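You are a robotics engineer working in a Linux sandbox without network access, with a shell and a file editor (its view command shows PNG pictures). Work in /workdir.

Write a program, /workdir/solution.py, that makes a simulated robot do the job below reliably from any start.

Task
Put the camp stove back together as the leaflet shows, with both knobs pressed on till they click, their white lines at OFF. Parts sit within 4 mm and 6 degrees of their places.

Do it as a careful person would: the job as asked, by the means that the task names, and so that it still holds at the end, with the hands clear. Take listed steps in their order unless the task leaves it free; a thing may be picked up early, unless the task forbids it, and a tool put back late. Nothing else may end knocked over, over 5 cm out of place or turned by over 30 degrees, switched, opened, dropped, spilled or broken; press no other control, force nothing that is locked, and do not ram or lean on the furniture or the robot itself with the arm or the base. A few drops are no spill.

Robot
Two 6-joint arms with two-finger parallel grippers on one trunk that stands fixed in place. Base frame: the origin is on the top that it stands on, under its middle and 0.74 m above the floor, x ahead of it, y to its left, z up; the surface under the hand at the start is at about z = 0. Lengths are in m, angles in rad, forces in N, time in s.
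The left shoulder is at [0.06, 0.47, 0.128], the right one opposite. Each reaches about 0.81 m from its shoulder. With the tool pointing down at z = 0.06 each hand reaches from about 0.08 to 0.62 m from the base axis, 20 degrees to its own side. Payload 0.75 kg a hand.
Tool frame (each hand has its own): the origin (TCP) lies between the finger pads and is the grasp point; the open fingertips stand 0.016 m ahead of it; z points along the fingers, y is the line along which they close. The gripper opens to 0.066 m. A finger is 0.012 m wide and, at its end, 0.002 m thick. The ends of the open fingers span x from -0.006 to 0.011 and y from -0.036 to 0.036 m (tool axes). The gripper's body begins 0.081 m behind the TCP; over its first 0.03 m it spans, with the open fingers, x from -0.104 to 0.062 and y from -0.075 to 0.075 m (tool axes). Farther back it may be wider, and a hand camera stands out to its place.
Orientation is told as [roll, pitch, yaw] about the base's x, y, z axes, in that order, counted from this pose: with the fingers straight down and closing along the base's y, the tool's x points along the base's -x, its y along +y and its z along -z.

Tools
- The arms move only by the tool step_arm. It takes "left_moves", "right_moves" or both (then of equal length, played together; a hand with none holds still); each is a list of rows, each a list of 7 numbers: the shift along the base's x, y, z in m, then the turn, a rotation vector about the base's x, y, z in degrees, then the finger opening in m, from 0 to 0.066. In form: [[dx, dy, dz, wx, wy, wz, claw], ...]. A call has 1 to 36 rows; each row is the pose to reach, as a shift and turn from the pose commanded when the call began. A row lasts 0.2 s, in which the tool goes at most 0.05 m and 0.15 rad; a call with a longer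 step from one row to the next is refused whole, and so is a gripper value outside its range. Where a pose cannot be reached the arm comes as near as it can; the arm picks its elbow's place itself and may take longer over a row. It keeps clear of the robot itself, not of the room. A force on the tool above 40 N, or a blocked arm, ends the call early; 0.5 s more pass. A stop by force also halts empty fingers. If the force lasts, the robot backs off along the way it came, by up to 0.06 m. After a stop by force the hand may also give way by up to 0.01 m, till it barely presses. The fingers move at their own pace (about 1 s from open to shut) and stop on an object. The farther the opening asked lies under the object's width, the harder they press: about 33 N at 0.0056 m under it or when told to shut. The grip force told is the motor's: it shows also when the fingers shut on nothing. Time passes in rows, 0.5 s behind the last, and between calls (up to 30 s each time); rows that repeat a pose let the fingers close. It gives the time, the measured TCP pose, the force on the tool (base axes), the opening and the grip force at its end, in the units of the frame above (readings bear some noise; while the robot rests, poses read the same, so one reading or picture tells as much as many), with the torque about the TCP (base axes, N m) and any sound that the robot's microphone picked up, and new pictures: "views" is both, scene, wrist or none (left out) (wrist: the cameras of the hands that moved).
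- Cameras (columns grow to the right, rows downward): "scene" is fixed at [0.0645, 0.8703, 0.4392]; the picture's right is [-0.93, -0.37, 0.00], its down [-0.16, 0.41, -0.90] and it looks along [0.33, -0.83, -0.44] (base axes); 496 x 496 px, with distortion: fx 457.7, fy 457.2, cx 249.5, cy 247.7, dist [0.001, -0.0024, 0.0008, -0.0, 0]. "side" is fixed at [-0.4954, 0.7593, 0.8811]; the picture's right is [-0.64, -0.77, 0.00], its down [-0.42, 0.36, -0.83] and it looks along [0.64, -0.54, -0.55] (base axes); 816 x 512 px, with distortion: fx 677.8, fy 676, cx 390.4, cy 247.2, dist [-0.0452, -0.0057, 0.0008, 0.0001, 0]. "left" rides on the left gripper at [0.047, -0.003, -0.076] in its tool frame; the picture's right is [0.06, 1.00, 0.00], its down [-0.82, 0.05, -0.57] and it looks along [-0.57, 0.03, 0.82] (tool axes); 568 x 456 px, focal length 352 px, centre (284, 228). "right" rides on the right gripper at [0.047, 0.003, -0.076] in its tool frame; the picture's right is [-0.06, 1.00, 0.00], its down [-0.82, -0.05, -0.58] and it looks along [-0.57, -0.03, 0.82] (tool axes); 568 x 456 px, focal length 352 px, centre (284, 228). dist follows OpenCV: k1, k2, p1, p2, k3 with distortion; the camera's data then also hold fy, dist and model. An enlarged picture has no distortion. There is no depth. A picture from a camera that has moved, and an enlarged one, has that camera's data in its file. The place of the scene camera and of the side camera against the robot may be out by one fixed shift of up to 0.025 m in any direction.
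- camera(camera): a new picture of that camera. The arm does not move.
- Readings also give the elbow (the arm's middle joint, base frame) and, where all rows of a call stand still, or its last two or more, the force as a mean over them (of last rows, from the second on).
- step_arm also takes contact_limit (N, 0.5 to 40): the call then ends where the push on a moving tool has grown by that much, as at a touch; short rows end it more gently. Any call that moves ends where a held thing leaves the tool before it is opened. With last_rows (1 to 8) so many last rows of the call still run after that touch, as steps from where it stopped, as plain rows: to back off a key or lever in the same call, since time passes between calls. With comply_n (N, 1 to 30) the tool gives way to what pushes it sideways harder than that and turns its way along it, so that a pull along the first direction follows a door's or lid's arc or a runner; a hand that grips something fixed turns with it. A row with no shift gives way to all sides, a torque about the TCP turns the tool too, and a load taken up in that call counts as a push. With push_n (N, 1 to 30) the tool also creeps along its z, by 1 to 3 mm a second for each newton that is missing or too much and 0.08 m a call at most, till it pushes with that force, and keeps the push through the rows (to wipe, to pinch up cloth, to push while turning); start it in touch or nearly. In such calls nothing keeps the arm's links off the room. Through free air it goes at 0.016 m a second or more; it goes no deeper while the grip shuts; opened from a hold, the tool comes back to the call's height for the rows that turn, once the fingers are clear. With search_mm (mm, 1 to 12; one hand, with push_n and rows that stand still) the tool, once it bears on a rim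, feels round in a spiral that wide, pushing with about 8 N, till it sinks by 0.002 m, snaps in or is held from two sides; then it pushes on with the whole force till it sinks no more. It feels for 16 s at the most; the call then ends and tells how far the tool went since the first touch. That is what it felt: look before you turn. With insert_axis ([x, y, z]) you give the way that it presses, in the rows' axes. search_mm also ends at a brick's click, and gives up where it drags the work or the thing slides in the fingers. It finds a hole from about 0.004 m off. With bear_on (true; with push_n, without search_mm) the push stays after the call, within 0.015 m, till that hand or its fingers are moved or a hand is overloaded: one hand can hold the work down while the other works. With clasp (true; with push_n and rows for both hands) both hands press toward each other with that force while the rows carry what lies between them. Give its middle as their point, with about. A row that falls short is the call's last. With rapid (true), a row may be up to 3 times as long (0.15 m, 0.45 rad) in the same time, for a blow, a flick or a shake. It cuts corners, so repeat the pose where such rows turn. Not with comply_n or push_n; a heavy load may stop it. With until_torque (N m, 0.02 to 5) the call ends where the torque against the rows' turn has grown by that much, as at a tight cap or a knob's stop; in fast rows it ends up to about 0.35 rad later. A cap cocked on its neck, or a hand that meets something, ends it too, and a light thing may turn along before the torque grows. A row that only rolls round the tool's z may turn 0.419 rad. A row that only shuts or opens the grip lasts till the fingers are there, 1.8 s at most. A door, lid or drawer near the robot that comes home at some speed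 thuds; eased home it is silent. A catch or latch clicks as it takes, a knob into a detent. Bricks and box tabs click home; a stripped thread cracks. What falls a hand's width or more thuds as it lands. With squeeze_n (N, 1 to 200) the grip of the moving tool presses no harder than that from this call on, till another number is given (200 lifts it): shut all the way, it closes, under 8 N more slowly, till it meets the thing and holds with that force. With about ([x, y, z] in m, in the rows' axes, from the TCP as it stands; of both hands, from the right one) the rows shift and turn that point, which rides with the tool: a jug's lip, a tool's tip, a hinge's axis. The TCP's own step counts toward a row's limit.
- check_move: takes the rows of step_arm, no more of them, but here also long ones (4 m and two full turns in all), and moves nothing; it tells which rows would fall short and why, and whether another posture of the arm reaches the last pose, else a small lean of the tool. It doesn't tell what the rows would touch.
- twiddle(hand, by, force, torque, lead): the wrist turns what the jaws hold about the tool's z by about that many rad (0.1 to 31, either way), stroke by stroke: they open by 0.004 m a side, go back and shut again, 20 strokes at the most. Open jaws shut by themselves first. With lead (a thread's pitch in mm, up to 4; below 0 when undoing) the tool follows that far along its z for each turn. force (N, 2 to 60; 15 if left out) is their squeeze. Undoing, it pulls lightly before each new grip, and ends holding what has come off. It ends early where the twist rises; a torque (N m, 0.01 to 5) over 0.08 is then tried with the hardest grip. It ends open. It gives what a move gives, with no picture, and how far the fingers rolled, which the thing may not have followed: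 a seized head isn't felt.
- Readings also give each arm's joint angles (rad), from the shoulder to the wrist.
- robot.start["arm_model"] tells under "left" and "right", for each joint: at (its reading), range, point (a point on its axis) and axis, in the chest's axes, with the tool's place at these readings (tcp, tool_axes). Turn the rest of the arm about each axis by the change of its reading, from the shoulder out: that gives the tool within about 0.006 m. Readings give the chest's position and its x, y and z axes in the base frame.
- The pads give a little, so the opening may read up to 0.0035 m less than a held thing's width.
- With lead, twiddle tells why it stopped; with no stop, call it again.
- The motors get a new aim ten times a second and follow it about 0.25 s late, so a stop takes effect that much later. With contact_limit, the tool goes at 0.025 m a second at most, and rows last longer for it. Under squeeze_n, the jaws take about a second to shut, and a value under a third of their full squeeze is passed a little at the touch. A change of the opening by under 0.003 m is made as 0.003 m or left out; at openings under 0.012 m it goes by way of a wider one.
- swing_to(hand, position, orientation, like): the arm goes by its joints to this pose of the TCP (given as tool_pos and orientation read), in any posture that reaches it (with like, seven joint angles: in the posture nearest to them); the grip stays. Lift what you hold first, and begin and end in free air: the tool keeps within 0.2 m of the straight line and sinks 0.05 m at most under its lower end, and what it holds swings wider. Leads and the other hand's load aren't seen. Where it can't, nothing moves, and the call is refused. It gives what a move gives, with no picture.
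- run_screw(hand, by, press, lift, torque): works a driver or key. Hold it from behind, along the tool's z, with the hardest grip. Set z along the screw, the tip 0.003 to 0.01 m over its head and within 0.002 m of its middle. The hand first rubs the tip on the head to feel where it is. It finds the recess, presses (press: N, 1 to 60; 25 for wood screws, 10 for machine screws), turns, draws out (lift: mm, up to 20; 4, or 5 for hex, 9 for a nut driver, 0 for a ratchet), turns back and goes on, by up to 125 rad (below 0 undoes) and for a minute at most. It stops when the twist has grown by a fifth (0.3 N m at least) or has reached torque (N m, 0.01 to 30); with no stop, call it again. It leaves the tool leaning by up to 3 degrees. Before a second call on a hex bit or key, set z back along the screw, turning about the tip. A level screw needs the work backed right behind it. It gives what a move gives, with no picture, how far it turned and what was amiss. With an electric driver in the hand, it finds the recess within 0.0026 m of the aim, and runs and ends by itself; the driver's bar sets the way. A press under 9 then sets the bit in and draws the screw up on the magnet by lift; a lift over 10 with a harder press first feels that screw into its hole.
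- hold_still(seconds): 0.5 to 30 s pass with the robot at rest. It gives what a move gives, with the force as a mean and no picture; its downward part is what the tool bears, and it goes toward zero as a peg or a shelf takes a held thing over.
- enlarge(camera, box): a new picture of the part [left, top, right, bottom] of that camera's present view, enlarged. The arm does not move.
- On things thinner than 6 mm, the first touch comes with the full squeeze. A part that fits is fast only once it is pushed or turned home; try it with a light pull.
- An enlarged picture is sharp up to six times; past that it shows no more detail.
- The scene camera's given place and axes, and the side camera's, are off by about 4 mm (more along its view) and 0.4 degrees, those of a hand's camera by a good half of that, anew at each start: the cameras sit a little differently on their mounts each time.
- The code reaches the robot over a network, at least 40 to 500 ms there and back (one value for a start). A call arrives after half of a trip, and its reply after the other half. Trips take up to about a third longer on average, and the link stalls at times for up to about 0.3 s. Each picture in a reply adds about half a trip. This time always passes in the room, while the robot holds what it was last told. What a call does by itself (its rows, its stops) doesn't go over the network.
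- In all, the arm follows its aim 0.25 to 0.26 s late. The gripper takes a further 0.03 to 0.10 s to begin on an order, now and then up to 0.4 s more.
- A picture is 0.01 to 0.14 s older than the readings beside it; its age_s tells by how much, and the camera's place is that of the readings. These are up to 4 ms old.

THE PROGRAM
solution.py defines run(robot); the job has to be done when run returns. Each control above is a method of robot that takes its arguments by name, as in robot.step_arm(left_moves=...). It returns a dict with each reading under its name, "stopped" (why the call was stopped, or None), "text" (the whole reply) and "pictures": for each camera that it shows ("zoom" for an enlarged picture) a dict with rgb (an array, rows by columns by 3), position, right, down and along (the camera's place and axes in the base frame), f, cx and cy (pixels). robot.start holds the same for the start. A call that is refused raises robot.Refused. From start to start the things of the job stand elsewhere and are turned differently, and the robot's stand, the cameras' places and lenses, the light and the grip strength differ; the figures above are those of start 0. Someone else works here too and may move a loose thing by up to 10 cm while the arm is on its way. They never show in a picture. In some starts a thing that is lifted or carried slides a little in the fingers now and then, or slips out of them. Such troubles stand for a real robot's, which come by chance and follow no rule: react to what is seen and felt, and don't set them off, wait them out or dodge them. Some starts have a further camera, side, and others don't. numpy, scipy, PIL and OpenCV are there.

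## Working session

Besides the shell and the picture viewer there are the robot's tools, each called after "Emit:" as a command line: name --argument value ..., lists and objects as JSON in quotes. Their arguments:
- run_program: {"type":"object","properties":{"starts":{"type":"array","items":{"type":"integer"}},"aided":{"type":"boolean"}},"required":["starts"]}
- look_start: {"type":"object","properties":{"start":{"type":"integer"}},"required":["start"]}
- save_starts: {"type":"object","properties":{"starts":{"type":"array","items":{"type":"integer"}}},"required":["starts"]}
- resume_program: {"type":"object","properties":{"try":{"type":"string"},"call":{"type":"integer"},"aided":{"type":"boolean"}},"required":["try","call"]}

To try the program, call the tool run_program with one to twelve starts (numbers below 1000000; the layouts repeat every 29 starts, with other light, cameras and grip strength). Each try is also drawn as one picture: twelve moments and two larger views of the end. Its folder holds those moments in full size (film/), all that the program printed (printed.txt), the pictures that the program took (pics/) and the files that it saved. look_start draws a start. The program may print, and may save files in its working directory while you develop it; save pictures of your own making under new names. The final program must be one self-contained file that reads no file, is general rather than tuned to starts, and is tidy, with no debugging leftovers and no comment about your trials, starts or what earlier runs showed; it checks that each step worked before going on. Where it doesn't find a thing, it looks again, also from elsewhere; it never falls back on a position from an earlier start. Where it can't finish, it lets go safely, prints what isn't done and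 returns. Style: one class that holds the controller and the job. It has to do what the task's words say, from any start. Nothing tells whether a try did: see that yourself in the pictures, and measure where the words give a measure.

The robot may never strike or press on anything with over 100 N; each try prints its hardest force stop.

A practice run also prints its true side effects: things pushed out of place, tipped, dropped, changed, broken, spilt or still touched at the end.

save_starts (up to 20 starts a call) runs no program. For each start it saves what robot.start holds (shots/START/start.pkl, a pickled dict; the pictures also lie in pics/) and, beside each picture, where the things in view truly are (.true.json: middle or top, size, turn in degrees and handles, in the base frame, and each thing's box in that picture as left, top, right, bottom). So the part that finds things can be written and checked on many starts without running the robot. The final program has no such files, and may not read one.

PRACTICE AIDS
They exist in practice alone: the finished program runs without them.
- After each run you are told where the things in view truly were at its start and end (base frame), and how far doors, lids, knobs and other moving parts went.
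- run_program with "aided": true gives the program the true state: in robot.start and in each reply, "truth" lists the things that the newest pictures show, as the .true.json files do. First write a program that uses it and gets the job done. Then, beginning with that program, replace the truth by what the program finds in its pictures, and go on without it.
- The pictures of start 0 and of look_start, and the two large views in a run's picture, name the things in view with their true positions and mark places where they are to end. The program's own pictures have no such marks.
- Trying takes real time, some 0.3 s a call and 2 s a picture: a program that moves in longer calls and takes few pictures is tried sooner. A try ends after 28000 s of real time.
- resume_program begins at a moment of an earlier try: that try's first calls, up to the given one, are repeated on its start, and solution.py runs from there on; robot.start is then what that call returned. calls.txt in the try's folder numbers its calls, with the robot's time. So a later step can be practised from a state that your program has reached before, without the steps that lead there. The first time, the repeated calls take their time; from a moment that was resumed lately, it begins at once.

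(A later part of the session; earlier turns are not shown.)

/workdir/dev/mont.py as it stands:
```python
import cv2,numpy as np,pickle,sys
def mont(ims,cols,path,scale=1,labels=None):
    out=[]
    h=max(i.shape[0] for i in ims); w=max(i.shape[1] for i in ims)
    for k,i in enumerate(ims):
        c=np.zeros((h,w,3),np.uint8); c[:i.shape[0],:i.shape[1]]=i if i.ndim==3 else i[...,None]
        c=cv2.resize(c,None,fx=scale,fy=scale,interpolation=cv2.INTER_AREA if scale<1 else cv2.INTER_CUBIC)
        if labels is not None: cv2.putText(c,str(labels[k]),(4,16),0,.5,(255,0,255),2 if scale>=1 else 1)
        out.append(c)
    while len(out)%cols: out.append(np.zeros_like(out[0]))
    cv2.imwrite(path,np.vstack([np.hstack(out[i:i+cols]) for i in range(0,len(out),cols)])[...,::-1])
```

Emit:
run_program --starts '[1001,1004,1007,1010,1013,1016,1019,1022,1025,1028,1031,1034]'

```text
start 1001: the program ran to its end; ended at 567 s after 470 calls; force stops 0; side effects: none; picture: runs/027_start1001/film.png
truly, at the start (base frame, m): steel drip ring middle [0.261, 0.244, 0.017], turned -16.0 degrees; grey burner base middle [0.213, 0.367, 0.014], turned -164.0 degrees; brass flame ring middle [0.345, 0.365, 0.019], turned -91.0 degrees; black burner disc middle [0.425, 0.364, 0.018], turned -91.0 degrees; black pan support middle [0.478, 0.233, 0.042], turned -91.0 degrees; green wind shield middle [0.59, 0.271, 0.056], turned -1.0 degrees; steel drip ring middle [0.335, -0.405, 0.017], turned -93.0 degrees; grey burner base middle [0.255, -0.517, 0.018], turned 127.0 degrees; brass flame ring middle [0.363, -0.542, 0.019], turned -93.0 degrees; black burner disc middle [0.437, -0.592, 0.012], turned 19.0 degrees; black pan support middle [0.504,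 -0.42, 0.042], turned -93.0 degrees; green wind shield middle [0.614, -0.465, 0.056], turned -3.0 degrees; red gas knob middle [0.554, 0.366, 0.021], turned 17.0 degrees; red gas knob middle [0.558, -0.594, 0.019], turned -167.0 degrees; green camp stove middle [0.374, -0.089, 0.048], turned -90.0 degrees; left stove parts board middle [0.418, 0.274, 0.017], turned -91.0 degrees
truly, at the end (base frame, m): steel drip ring middle [0.402, 0.01, 0.069], turned -56.0 degrees; grey burner base middle [0.402, 0.009, 0.08], turned -66.0 degrees; brass flame ring middle [0.401, 0.009, 0.092], turned -138.0 degrees; black burner disc middle [0.401, 0.008, 0.102], turned -85.0 degrees; black pan support middle [0.403, 0.009, 0.094], turned -180.0 degrees; green wind shield middle [0.394, 0.105, 0.108], turned 90.0 degrees; steel drip ring middle [0.403, -0.187, 0.069], turned -70.0 degrees; grey burner base middle [0.402, -0.187, 0.08], turned 179.0 degrees; brass flame ring middle [0.403, -0.187, 0.092], turned -35.0 degrees; black burner disc middle [0.402, -0.186, 0.102], turned -16.0 degrees; black pan support middle [0.402, -0.186, 0.094], turned -90.0 degrees; green wind shield middle [0.395, -0.283, 0.108], turned -90.0 degrees; red gas knob middle [0.279, 0.009, 0.073], turned -91.0 degrees; red gas knob middle [0.279, -0.187, 0.073], turned -90.0 degrees; left stove parts board middle [0.424, 0.274, 0.017], turned -90.0 degrees; right stove parts board middle [0.445, -0.456, 0.017], turned -93.0 degrees
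The stove is assembled.

start 1004: the program ran to its end; ended at 653 s after 433 calls; force stops 0; side effects: none; picture: runs/027_start1004/film.png
truly, at the start (base frame, m): steel drip ring middle [0.314, 0.271, 0.017], turned -87.0 degrees; grey burner base middle [0.155, 0.33, 0.01], turned -144.0 degrees; brass flame ring middle [0.302, 0.392, 0.017], turned -57.0 degrees; black burner disc middle [0.421, 0.412, 0.018], turned -87.0 degrees; black pan support middle [0.483, 0.286, 0.042], turned -87.0 degrees; green wind shield middle [0.593, 0.332, 0.056], turned 3.0 degrees; steel drip ring middle [0.341, -0.368, 0.017], turned -95.0 degrees; grey burner base middle [0.14, -0.311, 0.01], turned -71.0 degrees; brass flame ring middle [0.294, -0.541, 0.015], turned -22.0 degrees; black burner disc middle [0.445, -0.511, 0.018], turned -95.0 degrees; black pan support middle [0.51, -0.386, 0.042], turned -95.0 degrees; green wind shield middle [0.619, -0.435, 0.056], turned -5.0 degrees; red gas knob middle [0.5, 0.417, 0.021], turned -87.0 degrees; red gas knob middle [0.552, -0.531, 0.021], turned 105.0 degrees; green camp stove middle [0.374, -0.039, 0.048], turned -90.0 degrees; left stove parts board middle [0.421, 0.322, 0.017], turned -87.0 degrees
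truly, at the end (base frame, m): steel drip ring middle [0.402, 0.059, 0.069], turned -94.0 degrees; grey burner base middle [0.402, 0.06, 0.08], turned -129.0 degrees; brass flame ring middle [0.402, 0.06, 0.092], turned -84.0 degrees; black burner disc middle [0.402, 0.06, 0.102], turned -87.0 degrees; black pan support middle [0.401, 0.06, 0.094], turned -180.0 degrees; green wind shield middle [0.394, 0.154, 0.108], turned 90.0 degrees; steel drip ring middle [0.402, -0.137, 0.069], turned -72.0 degrees; grey burner base middle [0.401, -0.137, 0.08], turned -72.0 degrees; brass flame ring middle [0.401, -0.137, 0.092], turned 6.0 degrees; black burner disc middle [0.401, -0.136, 0.102], turned -98.0 degrees; black pan support middle [0.401, -0.138, 0.094], turned -90.0 degrees; green wind shield middle [0.394, -0.234, 0.108], turned -90.0 degrees; red gas knob middle [0.279, 0.059, 0.073], turned -90.0 degrees; red gas knob middle [0.279, -0.137, 0.073], turned -90.0 degrees; left stove parts board middle [0.42, 0.322, 0.017], turned -87.0 degrees; right stove parts board middle [0.449, -0.421, 0.017], turned -95.0 degrees
The stove is assembled.

start 1007: the program ran to its end; ended at 621 s after 489 calls; force stops 0; side effects: none; picture: runs/027_start1007/film.png
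truly, at the start (base frame, m): steel drip ring middle [0.294, 0.306, 0.017], turned 142.0 degrees; grey burner base middle [0.163, 0.362, 0.01], turned 64.0 degrees; brass flame ring middle [0.361, 0.427, 0.019], turned -92.0 degrees; black burner disc middle [0.441, 0.424, 0.018], turned -92.0 degrees; black pan support middle [0.491, 0.292, 0.042], turned -92.0 degrees; green wind shield middle [0.604, 0.327, 0.056], turned -2.0 degrees; steel drip ring middle [0.33, -0.358, 0.017], turned -96.0 degrees; grey burner base middle [0.115, -0.298, 0.01], turned -44.0 degrees; brass flame ring middle [0.35, -0.496, 0.019], turned -96.0 degrees; black burner disc middle [0.429, -0.505, 0.018], turned -96.0 degrees; black pan support middle [0.498, -0.382, 0.042], turned -96.0 degrees; green wind shield middle [0.605, -0.435, 0.056], turned -6.0 degrees; red gas knob middle [0.542, 0.401, 0.021], turned 47.0 degrees; red gas knob middle [0.501, -0.487, 0.021], turned 157.0 degrees; green camp stove middle [0.374, -0.039, 0.048], turned -90.0 degrees; left stove parts board middle [0.433, 0.334, 0.017], turned -92.0 degrees
truly, at the end (base frame, m): steel drip ring middle [0.401, 0.059, 0.069], turned 108.0 degrees; grey burner base middle [0.402, 0.06, 0.08], turned -28.0 degrees; brass flame ring middle [0.401, 0.06, 0.092], turned -129.0 degrees; black burner disc middle [0.402, 0.06, 0.102], turned -73.0 degrees; black pan support middle [0.401, 0.06, 0.094], turned -180.0 degrees; green wind shield middle [0.394, 0.155, 0.108], turned 90.0 degrees; steel drip ring middle [0.401, -0.137, 0.069], turned -78.0 degrees; grey burner base middle [0.402, -0.137, 0.08], turned -64.0 degrees; brass flame ring middle [0.403, -0.137, 0.092], turned -41.0 degrees; black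 burner disc middle [0.403, -0.137, 0.102], turned -98.0 degrees; black pan support middle [0.402, -0.136, 0.094], turned -90.0 degrees; green wind shield middle [0.393, -0.233, 0.108], turned -90.0 degrees; red gas knob middle [0.279, 0.059, 0.073], turned -90.0 degrees; red gas knob middle [0.279, -0.137, 0.073], turned -89.0 degrees; left stove parts board middle [0.433, 0.334, 0.017], turned -92.0 degrees; right stove parts board middle [0.437, -0.416, 0.017], turned -97.0 degrees
Setback with the left drip ring: it is not where it was
The stove is assembled.

start 1010: the program ran to its end; ended at 522 s after 445 calls; force stops 0; side effects: none; picture: runs/027_start1010/film.png
truly, at the start (base frame, m): steel drip ring middle [0.34, 0.29, 0.017], turned -85.0 degrees; grey burner base middle [0.171, 0.321, 0.01], turned -136.0 degrees; brass flame ring middle [0.364, 0.428, 0.019], turned -85.0 degrees; black burner disc middle [0.444, 0.434, 0.018], turned -85.0 degrees; black pan support middle [0.509, 0.309, 0.042], turned -85.0 degrees; green wind shield middle [0.618, 0.358, 0.056], turned 5.0 degrees; steel drip ring middle [0.348, -0.368, 0.017], turned -99.0 degrees; grey burner base middle [0.283, -0.495, 0.018], turned -99.0 degrees; brass flame ring middle [0.363, -0.507, 0.019], turned -99.0 degrees; black burner disc middle [0.442, -0.519, 0.018], turned -99.0 degrees; black pan support middle [0.515, -0.398, 0.042], turned -99.0 degrees; green wind shield middle [0.62, -0.454, 0.056], turned -9.0 degrees; red gas knob middle [0.521, 0.43, 0.021], turned 165.0 degrees; red gas knob middle [0.514, -0.509, 0.021], turned -88.0 degrees; green camp stove middle [0.374, -0.039, 0.048], turned -90.0 degrees; left stove parts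 board middle [0.446, 0.344, 0.017], turned -85.0 degrees
truly, at the end (base frame, m): steel drip ring middle [0.401, 0.06, 0.069], turned -96.0 degrees; grey burner base middle [0.402, 0.059, 0.08], turned -119.0 degrees; brass flame ring middle [0.401, 0.06, 0.092], turned -119.0 degrees; black burner disc middle [0.402, 0.059, 0.102], turned -78.0 degrees; black pan support middle [0.401, 0.06, 0.094], turned -180.0 degrees; green wind shield middle [0.394, 0.153, 0.108], turned 90.0 degrees; steel drip ring middle [0.402, -0.137, 0.069], turned -84.0 degrees; grey burner base middle [0.402, -0.137, 0.08], turned -72.0 degrees; brass flame ring middle [0.402, -0.137, 0.092], turned -52.0 degrees; black burner disc middle [0.401, -0.138, 0.102], turned -109.0 degrees; black pan support middle [0.401, -0.138, 0.094], turned -90.0 degrees; green wind shield middle [0.395, -0.233, 0.108], turned -90.0 degrees; red gas knob middle [0.279, 0.059, 0.073], turned -90.0 degrees; red gas knob middle [0.279, -0.137, 0.073], turned -90.0 degrees; left stove parts board middle [0.447, 0.345, 0.017], turned -85.0 degrees; right stove parts board middle [0.452, -0.429, 0.017], turned -99.0 degrees
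Setback with the right burner base: it is not where it was
The stove is assembled.

start 1013: the program ran to its end; ended at 715 s after 518 calls; force stops 0; side effects: none; picture: runs/027_start1013/film.png
truly, at the start (base frame, m): steel drip ring middle [0.276, 0.271, 0.017], turned -9.0 degrees; grey burner base middle [0.247, 0.405, 0.018], turned 34.0 degrees; brass flame ring middle [0.356, 0.419, 0.019], turned -92.0 degrees; black burner disc middle [0.436, 0.417, 0.018], turned -92.0 degrees; black pan support middle [0.487, 0.285, 0.042], turned -92.0 degrees; green wind shield middle [0.6, 0.322, 0.056], turned -2.0 degrees; steel drip ring middle [0.322, -0.356, 0.017], turned -90.0 degrees; grey burner base middle [0.13, -0.258, 0.01], turned -129.0 degrees; brass flame ring middle [0.357, -0.49, 0.019], turned -90.0 degrees; black burner disc middle [0.492, -0.498, 0.016], turned 120.0 degrees; black pan support middle [0.492, -0.36, 0.042], turned -90.0 degrees; green wind shield middle [0.604, -0.399, 0.056], turned 0.0 degrees; red gas knob middle [0.516, 0.414, 0.021], turned -92.0 degrees; red gas knob middle [0.576, -0.538, 0.017], turned -128.0 degrees; green camp stove middle [0.374, -0.039, 0.048], turned -90.0 degrees; left stove parts board middle [0.428, 0.327, 0.017], turned -92.0 degrees
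truly, at the end (base frame, m): steel drip ring middle [0.402, 0.059, 0.069], turned -29.0 degrees; grey burner base middle [0.402, 0.059, 0.08], turned 1.0 degrees; brass flame ring middle [0.401, 0.06, 0.092], turned -119.0 degrees; black burner disc middle [0.401, 0.059, 0.102], turned -88.0 degrees; black pan support middle [0.403, 0.059, 0.094], turned -180.0 degrees; green wind shield middle [0.394, 0.157, 0.108], turned 90.0 degrees; steel drip ring middle [0.402, -0.138, 0.069], turned -72.0 degrees; grey burner base middle [0.401, -0.137, 0.08], turned -154.0 degrees; brass flame ring middle [0.401, -0.137, 0.092], turned -48.0 degrees; black burner disc middle [0.401, -0.138, 0.102], turned -131.0 degrees; black pan support middle [0.401, -0.137, 0.094], turned -90.0 degrees; green wind shield middle [0.393, -0.233, 0.108], turned -90.0 degrees; red gas knob middle [0.279, 0.059, 0.073], turned -90.0 degrees; red gas knob middle [0.279, -0.137, 0.073], turned -89.0 degrees; left stove parts board middle [0.426, 0.327, 0.017], turned -92.0 degrees; right stove parts board middle [0.432, -0.4, 0.017], turned -90.0 degrees
Setback with the left flame ring: it slipped out of the fingers
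Setback with the left knob: it is not where it was
Setback with the left wind shield: it slipped out of the fingers
The stove is assembled.

start 1016: the program ran to its end; ended at 623 s after 460 calls; force stops 0; side effects: none; picture: runs/027_start1016/film.png
truly, at the start (base frame, m): steel drip ring middle [0.314, 0.29, 0.017], turned -89.0 degrees; grey burner base middle [0.158, 0.327, 0.01], turned -146.0 degrees; brass flame ring middle [0.346, 0.426, 0.019], turned -89.0 degrees; black burner disc middle [0.426, 0.427, 0.018], turned -89.0 degrees; black pan support middle [0.484, 0.299, 0.042], turned -89.0 degrees; green wind shield middle [0.595, 0.341, 0.056], turned 1.0 degrees; steel drip ring middle [0.33, -0.353, 0.017], turned -91.0 degrees; grey burner base middle [0.225, -0.467, 0.014], turned 125.0 degrees; brass flame ring middle [0.363, -0.489, 0.019], turned -91.0 degrees; black burner disc middle [0.443, -0.49, 0.018], turned -91.0 degrees; black pan support middle [0.499, -0.36, 0.042], turned -91.0 degrees; green wind shield middle [0.611, -0.402, 0.056], turned -1.0 degrees; red gas knob middle [0.523, 0.415, 0.021], turned 66.0 degrees; red gas knob middle [0.523, -0.491, 0.021], turned -91.0 degrees; green camp stove middle [0.374, -0.039, 0.048], turned -90.0 degrees; left stove parts board middle [0.423, 0.337, 0.017], turned -89.0 degrees
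truly, at the end (base frame, m): steel drip ring middle [0.402, 0.06, 0.069], turned -111.0 degrees; grey burner base middle [0.402, 0.059, 0.08], turned -139.0 degrees; brass flame ring middle [0.402, 0.06, 0.092], turned -119.0 degrees; black burner disc middle [0.401, 0.06, 0.102], turned -74.0 degrees; black pan support middle [0.401, 0.059, 0.094], turned 180.0 degrees; green wind shield middle [0.395, 0.155, 0.108], turned 90.0 degrees; steel drip ring middle [0.401, -0.137, 0.069], turned -71.0 degrees; grey burner base middle [0.402, -0.137, 0.08], turned 170.0 degrees; brass flame ring middle [0.402, -0.137, 0.092], turned -46.0 degrees; black burner disc middle [0.401, -0.138, 0.102], turned -48.0 degrees; black pan support middle [0.402, -0.136, 0.094], turned -90.0 degrees; green wind shield middle [0.393, -0.233, 0.108], turned -90.0 degrees; red gas knob middle [0.279, 0.059, 0.073], turned -90.0 degrees; red gas knob middle [0.279, -0.137, 0.073], turned -89.0 degrees; left stove parts board middle [0.427, 0.337, 0.017], turned -89.0 degrees; right stove parts board middle [0.442, -0.399, 0.017], turned -91.0 degrees
Setback with the right wind shield: it slipped out of the fingers
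The stove is assembled.

start 1019: the program ran to its end; ended at 629 s after 514 calls; force stops 0; side effects: none; picture: runs/027_start1019/film.png
truly, at the start (base frame, m): steel drip ring middle [0.33, 0.352, 0.017], turned -38.0 degrees; grey burner base middle [0.212, 0.485, 0.01], turned -30.0 degrees; brass flame ring middle [0.309, 0.482, 0.017], turned 177.0 degrees; black burner disc middle [0.438, 0.485, 0.018], turned -82.0 degrees; black pan support middle [0.511, 0.364, 0.042], turned -82.0 degrees; green wind shield middle [0.616, 0.42, 0.056], turned 8.0 degrees; steel drip ring middle [0.307, -0.287, 0.017], turned 89.0 degrees; grey burner base middle [0.22, -0.407, 0.014], turned -130.0 degrees; brass flame ring middle [0.349, -0.451, 0.019], turned -92.0 degrees; black burner disc middle [0.429, -0.454, 0.018], turned -92.0 degrees; black pan support middle [0.49, -0.327, 0.042], turned -92.0 degrees; green wind shield middle [0.6, -0.371, 0.056], turned -2.0 degrees; red gas knob middle [0.517, 0.471, 0.021], turned -86.0 degrees; red gas knob middle [0.557, -0.437, 0.021], turned 49.0 degrees; green camp stove middle [0.374, 0.011, 0.048], turned -90.0 degrees; stove leaflet middle [0.627, 0.011, 0.133], turned -89.0 degrees
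truly, at the end (base frame, m): steel drip ring middle [0.401, 0.109, 0.069], turned -78.0 degrees; grey burner base middle [0.402, 0.109, 0.08], turned -93.0 degrees; brass flame ring middle [0.401, 0.109, 0.092], turned 125.0 degrees; black burner disc middle [0.401, 0.11, 0.102], turned -129.0 degrees; black pan support middle [0.401, 0.11, 0.094], turned -180.0 degrees; green wind shield middle [0.394, 0.207, 0.108], turned 90.0 degrees; steel drip ring middle [0.403, -0.087, 0.069], turned 104.0 degrees; grey burner base middle [0.402, -0.087, 0.08], turned -147.0 degrees; brass flame ring middle [0.401, -0.088, 0.092], turned -45.0 degrees; black burner disc middle [0.401, -0.088, 0.102], turned -98.0 degrees; black pan support middle [0.401, -0.087, 0.094], turned 0.0 degrees; green wind shield middle [0.393, -0.183, 0.108], turned -90.0 degrees; red gas knob middle [0.279, 0.109, 0.073], turned -91.0 degrees; red gas knob middle [0.279, -0.087, 0.073], turned -90.0 degrees; right stove parts board middle [0.431, -0.364, 0.017], turned -92.0 degrees; left stove parts board middle [0.448, 0.395, 0.017], turned -82.0 degrees
The stove is assembled.

start 1022: the program ran to its end; ended at 677 s after 497 calls; force stops 0; side effects: none; picture: runs/027_start1022/film.png
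truly, at the start (base frame, m): steel drip ring middle [0.281, 0.268, 0.017], turned 4.0 degrees; grey burner base middle [0.138, 0.323, 0.01], turned -54.0 degrees; brass flame ring middle [0.321, 0.421, 0.019], turned -87.0 degrees; black burner disc middle [0.401, 0.425, 0.018], turned -87.0 degrees; black pan support middle [0.462, 0.298, 0.042], turned -87.0 degrees; green wind shield middle [0.572, 0.344, 0.056], turned 3.0 degrees; steel drip ring middle [0.271, -0.41, 0.017], turned -87.0 degrees; grey burner base middle [0.097, -0.265, 0.01], turned -18.0 degrees; brass flame ring middle [0.273, -0.517, 0.017], turned 111.0 degrees; black burner disc middle [0.393, -0.538, 0.018], turned -87.0 degrees; black pan support middle [0.441, -0.405, 0.042], turned -87.0 degrees; green wind shield middle [0.555, -0.438, 0.056], turned 3.0 degrees; red gas knob middle [0.485, 0.411, 0.021], turned 74.0 degrees; red gas knob middle [0.496, -0.526, 0.021], turned 132.0 degrees; green camp stove middle [0.324, -0.039, 0.048], turned -90.0 degrees; stove leaflet middle [0.578, -0.03, 0.133], turned -91.0 degrees
truly, at the end (base frame, m): steel drip ring middle [0.352, 0.06, 0.069], turned -4.0 degrees; grey burner base middle [0.352, 0.059, 0.08], turned 7.0 degrees; brass flame ring middle [0.353, 0.058, 0.092], turned -136.0 degrees; black burner disc middle [0.353, 0.058, 0.102], turned -79.0 degrees; black pan support middle [0.351, 0.059, 0.094], turned -180.0 degrees; green wind shield middle [0.344, 0.153, 0.108], turned 90.0 degrees; steel drip ring middle [0.352, -0.138, 0.069], turned -63.0 degrees; grey burner base middle [0.352, -0.138, 0.08], turned -26.0 degrees; brass flame ring middle [0.352, -0.138, 0.092], turned 174.0 degrees; black burner disc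 middle [0.352, -0.138, 0.102], turned -45.0 degrees; black pan support middle [0.351, -0.137, 0.094], turned 0.0 degrees; green wind shield middle [0.343, -0.234, 0.108], turned 90.0 degrees; red gas knob middle [0.229, 0.059, 0.073], turned -90.0 degrees; red gas knob middle [0.229, -0.137, 0.073], turned -90.0 degrees; left stove parts board middle [0.409, 0.334, 0.017], turned -87.0 degrees; right stove parts board middle [0.383, -0.448, 0.017], turned -87.0 degrees
Setback with the left burner base: it is not where it was
Setback with the right burner base: a pose is out of reach
The stove is assembled.

start 1025: the program ran to its end; ended at 681 s after 492 calls; force stops 0; side effects: none; picture: runs/027_start1025/film.png
truly, at the start (base frame, m): steel drip ring middle [0.314, 0.281, 0.017], turned -90.0 degrees; grey burner base middle [0.184, 0.332, 0.01], turned 171.0 degrees; brass flame ring middle [0.349, 0.416, 0.019], turned -90.0 degrees; black burner disc middle [0.429, 0.416, 0.018], turned -90.0 degrees; black pan support middle [0.484, 0.286, 0.042], turned -90.0 degrees; green wind shield middle [0.596, 0.326, 0.056], turned 0.0 degrees; steel drip ring middle [0.314, -0.359, 0.017], turned -90.0 degrees; grey burner base middle [0.215, -0.465, 0.014], turned 114.0 degrees; brass flame ring middle [0.349, -0.494, 0.019], turned -90.0 degrees; black burner disc middle [0.429, -0.494, 0.018], turned -90.0 degrees; black pan support middle [0.497, -0.363, 0.042], turned 170.0 degrees; green wind shield middle [0.596, -0.404, 0.056], turned 0.0 degrees; red gas knob middle [0.552, 0.426, 0.021], turned -61.0 degrees; red gas knob middle [0.55, -0.527, 0.021], turned -81.0 degrees; green camp stove middle [0.374, -0.039,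 0.048], turned -90.0 degrees; left stove parts board middle [0.424, 0.326, 0.017], turned -90.0 degrees
truly, at the end (base frame, m): steel drip ring middle [0.401, 0.059, 0.069], turned -101.0 degrees; grey burner base middle [0.402, 0.059, 0.08], turned 176.0 degrees; brass flame ring middle [0.401, 0.059, 0.092], turned -119.0 degrees; black burner disc middle [0.401, 0.059, 0.102], turned -85.0 degrees; black pan support middle [0.401, 0.06, 0.094], turned -180.0 degrees; green wind shield middle [0.393, 0.154, 0.108], turned 90.0 degrees; steel drip ring middle [0.403, -0.138, 0.069], turned -72.0 degrees; grey burner base middle [0.401, -0.137, 0.08], turned 63.0 degrees; brass flame ring middle [0.401, -0.136, 0.092], turned -42.0 degrees; black burner disc middle [0.401, -0.137, 0.102], turned -44.0 degrees; black pan support middle [0.401, -0.137, 0.094], turned -180.0 degrees; green wind shield middle [0.393, -0.233, 0.108], turned -90.0 degrees; red gas knob middle [0.279, 0.059, 0.073], turned -90.0 degrees; red gas knob middle [0.279, -0.137, 0.073], turned -90.0 degrees; right stove parts board middle [0.421, -0.404, 0.017], turned -90.0 degrees; left stove parts board middle [0.424, 0.326, 0.017], turned -90.0 degrees
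Setback with the left knob: it is not where it was
The stove is assembled.

start 1028: the program ran to its end; ended at 656 s after 523 calls; force stops 0; side effects: none; picture: runs/027_start1028/film.png
truly, at the start (base frame, m): steel drip ring middle [0.258, 0.283, 0.017], turned -156.0 degrees; grey burner base middle [0.231, 0.427, 0.017], turned 116.0 degrees; brass flame ring middle [0.35, 0.427, 0.019], turned -86.0 degrees; black burner disc middle [0.43, 0.433, 0.018], turned -86.0 degrees; black pan support middle [0.494, 0.307, 0.042], turned -86.0 degrees; green wind shield middle [0.603, 0.355, 0.056], turned 4.0 degrees; steel drip ring middle [0.314, -0.359, 0.017], turned -90.0 degrees; grey burner base middle [0.226, -0.482, 0.016], turned -177.0 degrees; brass flame ring middle [0.349, -0.494, 0.019], turned -90.0 degrees; black burner disc middle [0.433, -0.54, 0.012], turned 132.0 degrees; black pan support middle [0.484, -0.364, 0.042], turned -90.0 degrees; green wind shield middle [0.596, -0.404, 0.056], turned 0.0 degrees; red gas knob middle [0.531, 0.429, 0.021], turned 143.0 degrees; red gas knob middle [0.551, -0.493, 0.021], turned 165.0 degrees; green camp stove middle [0.374, -0.039, 0.048], turned -90.0 degrees; left stove parts board middle [0.431, 0.343, 0.017], turned -86.0 degrees
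truly, at the end (base frame, m): steel drip ring middle [0.401, 0.059, 0.069], turned -169.0 degrees; grey burner base middle [0.402, 0.059, 0.08], turned 166.0 degrees; brass flame ring middle [0.402, 0.059, 0.092], turned -125.0 degrees; black burner disc middle [0.402, 0.059, 0.102], turned -131.0 degrees; black pan support middle [0.401, 0.06, 0.094], turned -180.0 degrees; green wind shield middle [0.393, 0.155, 0.108], turned 90.0 degrees; steel drip ring middle [0.402, -0.137, 0.069], turned -80.0 degrees; grey burner base middle [0.401, -0.137, 0.08], turned -168.0 degrees; brass flame ring middle [0.401, -0.137, 0.092], turned -40.0 degrees; black burner disc middle [0.401, -0.136, 0.102], turned 71.0 degrees; black pan support middle [0.402, -0.138, 0.094], turned -90.0 degrees; green wind shield middle [0.394, -0.234, 0.108], turned -90.0 degrees; red gas knob middle [0.279, 0.059, 0.073], turned -90.0 degrees; red gas knob middle [0.279, -0.137, 0.073], turned -90.0 degrees; left stove parts board middle [0.432, 0.343, 0.017], turned -86.0 degrees; right stove parts board middle [0.428, -0.403, 0.017], turned -90.0 degrees
Setback with the right burner disc: it slipped out of the fingers
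Setback with the right pan support: it slipped out of the fingers
Setback with the right pan support: it is not where it was
The stove is assembled.

start 1031: the program ran to its end; ended at 619 s after 527 calls; force stops 0; side effects: none; picture: runs/027_start1031/film.png
truly, at the start (base frame, m): steel drip ring middle [0.311, 0.285, 0.017], turned 164.0 degrees; grey burner base middle [0.251, 0.433, 0.018], turned 154.0 degrees; brass flame ring middle [0.336, 0.42, 0.019], turned -74.0 degrees; black burner disc middle [0.429, 0.426, 0.018], turned -85.0 degrees; black pan support middle [0.495, 0.302, 0.042], turned -85.0 degrees; green wind shield middle [0.603, 0.351, 0.056], turned 5.0 degrees; steel drip ring middle [0.327, -0.358, 0.017], turned -93.0 degrees; grey burner base middle [0.275, -0.49, 0.018], turned -93.0 degrees; brass flame ring middle [0.354, -0.494, 0.019], turned -93.0 degrees; black burner disc middle [0.429, -0.545, 0.012], turned 75.0 degrees; black pan support middle [0.497, -0.373, 0.042], turned -93.0 degrees; green wind shield middle [0.606, -0.419, 0.056], turned -3.0 degrees; red gas knob middle [0.509, 0.433, 0.021], turned -85.0 degrees; red gas knob middle [0.534, -0.537, 0.021], turned -171.0 degrees; green camp stove middle [0.374, -0.039, 0.048], turned -90.0 degrees; stove leaflet middle [0.628, -0.04, 0.133], turned -88.0 degrees
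truly, at the end (base frame, m): steel drip ring middle [0.401, 0.06, 0.069], turned 166.0 degrees; grey burner base middle [0.402, 0.059, 0.08], turned 120.0 degrees; brass flame ring middle [0.401, 0.06, 0.092], turned -105.0 degrees; black burner disc middle [0.401, 0.059, 0.102], turned -65.0 degrees; black pan support middle [0.401, 0.06, 0.094], turned -180.0 degrees; green wind shield middle [0.395, 0.155, 0.108], turned 90.0 degrees; steel drip ring middle [0.401, -0.137, 0.069], turned -78.0 degrees; grey burner base middle [0.402, -0.136, 0.08], turned -43.0 degrees; brass flame ring middle [0.401, -0.136, 0.092], turned -48.0 degrees; black burner disc middle [0.401, -0.136, 0.102], turned -9.0 degrees; black pan support middle [0.402, -0.136, 0.094], turned -90.0 degrees; green wind shield middle [0.393, -0.233, 0.108], turned -90.0 degrees; red gas knob middle [0.279, 0.059, 0.073], turned -90.0 degrees; red gas knob middle [0.279, -0.137, 0.073], turned -90.0 degrees; left stove parts board middle [0.436, 0.336, 0.017], turned -85.0 degrees; right stove parts board middle [0.435, -0.409, 0.017], turned -93.0 degrees
Setback with the left drip ring: it slipped out of the fingers
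The stove is assembled.

start 1034: the program ran to its end; ended at 765 s after 506 calls; force stops 0; side effects: none; picture: runs/027_start1034/film.png
truly, at the start (base frame, m): steel drip ring middle [0.239, 0.266, 0.017], turned -98.0 degrees; grey burner base middle [0.266, 0.382, 0.018], turned -122.0 degrees; brass flame ring middle [0.349, 0.416, 0.019], turned -90.0 degrees; black burner disc middle [0.429, 0.416, 0.018], turned -90.0 degrees; black pan support middle [0.445, 0.267, 0.042], turned 9.0 degrees; green wind shield middle [0.596, 0.326, 0.056], turned 0.0 degrees; steel drip ring middle [0.316, -0.355, 0.017], turned -90.0 degrees; grey burner base middle [0.271, -0.49, 0.018], turned -90.0 degrees; brass flame ring middle [0.351, -0.49, 0.019], turned -90.0 degrees; black burner disc middle [0.431, -0.49, 0.018], turned -90.0 degrees; black pan support middle [0.486, -0.36, 0.042], turned -90.0 degrees; green wind shield middle [0.598, -0.4, 0.056], turned 0.0 degrees; red gas knob middle [0.527, 0.431, 0.021], turned -12.0 degrees; red gas knob middle [0.533, -0.515, 0.021], turned -52.0 degrees; green camp stove middle [0.374, -0.039, 0.048], turned -90.0 degrees; left stove parts board middle [0.424, 0.326, 0.017], turned -90.0 degrees
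truly, at the end (base frame, m): steel drip ring middle [0.403, 0.059, 0.069], turned -109.0 degrees; grey burner base middle [0.402, 0.059, 0.08], turned -139.0 degrees; brass flame ring middle [0.403, 0.059, 0.092], turned -118.0 degrees; black burner disc middle [0.403, 0.058, 0.102], turned -110.0 degrees; black pan support middle [0.403, 0.058, 0.094], turned -90.0 degrees; green wind shield middle [0.596, 0.326, 0.056], turned 0.0 degrees; steel drip ring middle [0.401, -0.137, 0.069], turned -98.0 degrees; grey burner base middle [0.402, -0.137, 0.08], turned -40.0 degrees; brass flame ring middle [0.402, -0.137, 0.092], turned -48.0 degrees; black burner disc middle [0.402, -0.137, 0.102], turned -47.0 degrees; black pan support middle [0.389, -0.342, 0.042], turned -95.0 degrees; green wind shield middle [0.598, -0.4, 0.056], turned 0.0 degrees; red gas knob middle [0.527, 0.431, 0.021], turned -12.0 degrees; red gas knob middle [0.533, -0.515, 0.021], turned -52.0 degrees; left stove parts board middle [0.424, 0.326, 0.017], turned -90.0 degrees; right stove parts board middle [0.426, -0.4, 0.017], turned -90.0 degrees
Setback with the right drip ring: it is not where it was
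Setback with the right burner base: something next to it was moved
Setback with the right pan support: it is not where it was
Setback with the right pan support: the fingers missed it
Setback with the right pan support: the fingers missed it
Setback with the right pan support: the fingers missed it
Setback with the right pan support: the fingers missed it
Setback with the right pan support: the fingers missed it
Setback with the right pan support: the fingers missed it
Setback with the right pan support: the fingers missed it
Setback with the right pan support: the fingers missed it
Setback with the right pan support: the fingers missed it
Setback with the right pan support: the fingers missed it
Setback with the right pan support: the fingers missed it
Stopped: the right pan support could not be put in its place
Not done: right pan support, left knob, right knob, left wind shield, right wind shield
```

```bash
cd /workdir && ls runs/027_start1034 && cat runs/027_start1034/printed.txt && wc -l runs/027_start1034/calls.txt && ls runs/027_start1034/pics | wc -l && cat dev/mp.py && cat dev/calls.py
```

```text
calls.txt
film
film.png
pics
printed.txt
solution.py
Setback with the right drip ring: it is not where it was
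Setback with the right burner base: something next to it was moved
Setback with the right pan support: it is not where it was
Setback with the right pan support: the fingers missed it
Setback with the right pan support: the fingers missed it
Setback with the right pan support: the fingers missed it
Setback with the right pan support: the fingers missed it
Setback with the right pan support: the fingers missed it
Setback with the right pan support: the fingers missed it
Setback with the right pan support: the fingers missed it
Setback with the right pan support: the fingers missed it
Setback with the right pan support: the fingers missed it
Setback with the right pan support: the fingers missed it
Setback with the right pan support: the fingers missed it
Stopped: the right pan support could not be put in its place
Not done: right pan support, left knob, right knob, left wind shield, right wind shield
506 runs/027_start1034/calls.txt
222
"""mp.py SCALE run:call[:cam] ... -> /tmp/a.png"""
import sys,pickle,cv2,numpy as np
sys.path.insert(0,'/workdir/dev')
from mont import mont
scale=float(sys.argv[1]); ims=[];lab=[];C={}
for a in sys.argv[2:]:
    run,calls=a.split(':')
    L=C.setdefault(run,None) or pickle.load(open(f'/workdir/runs/{run}/log.pkl','rb')); C[run]=L
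    for i in calls.split(','):
        for c,p in L[int(i)][2].get('pictures',{}).items():
            ims.append((255*(cv2.imdecode(p['rgb'],1)/255)**.8).astype(np.uint8)); lab.append(f'{run[9:]} {i} {c}')
mont(ims,min(len(ims),int(1750/(568*scale))),'/tmp/a.png',scale,lab)
"""calls.py RUN A B: commanded and measured motion per call"""
import sys,pickle,numpy as np
np.set_printoptions(suppress=True,linewidth=220,precision=1)
L=pickle.load(open(f'/workdir/runs/{sys.argv[1]}/log.pkl','rb'))
for i in range(int(sys.argv[2]),min(int(sys.argv[3])+1,len(L))):
    n,k,r=L[i]
    for h in('left','right'):
        if h+'_moves' in k and 'refused' not in r:
            m=np.array(k[h+'_moves']); p=np.array(r[h+'_tool_pos'])*1000; p0=np.array(next(x[2] for x in L[i-1::-1] if 'refused' not in x[2])[h+'_tool_pos'])*1000
            print(i,h[0],'n%d'%len(m),'cmd',m[-1,:3]*1000,m[-1,3:6],'o%.0f'%(m[-1,6]*1000),'moved',p-p0,'at',p,'F',np.array(r[h+'_contact_force']),'w%.1f'%(r[h+'_gripper_width']*1000),{a:b for a,b in k.items() if 'moves' not in a and b!='none'} or '',r.get('heard',''))
```

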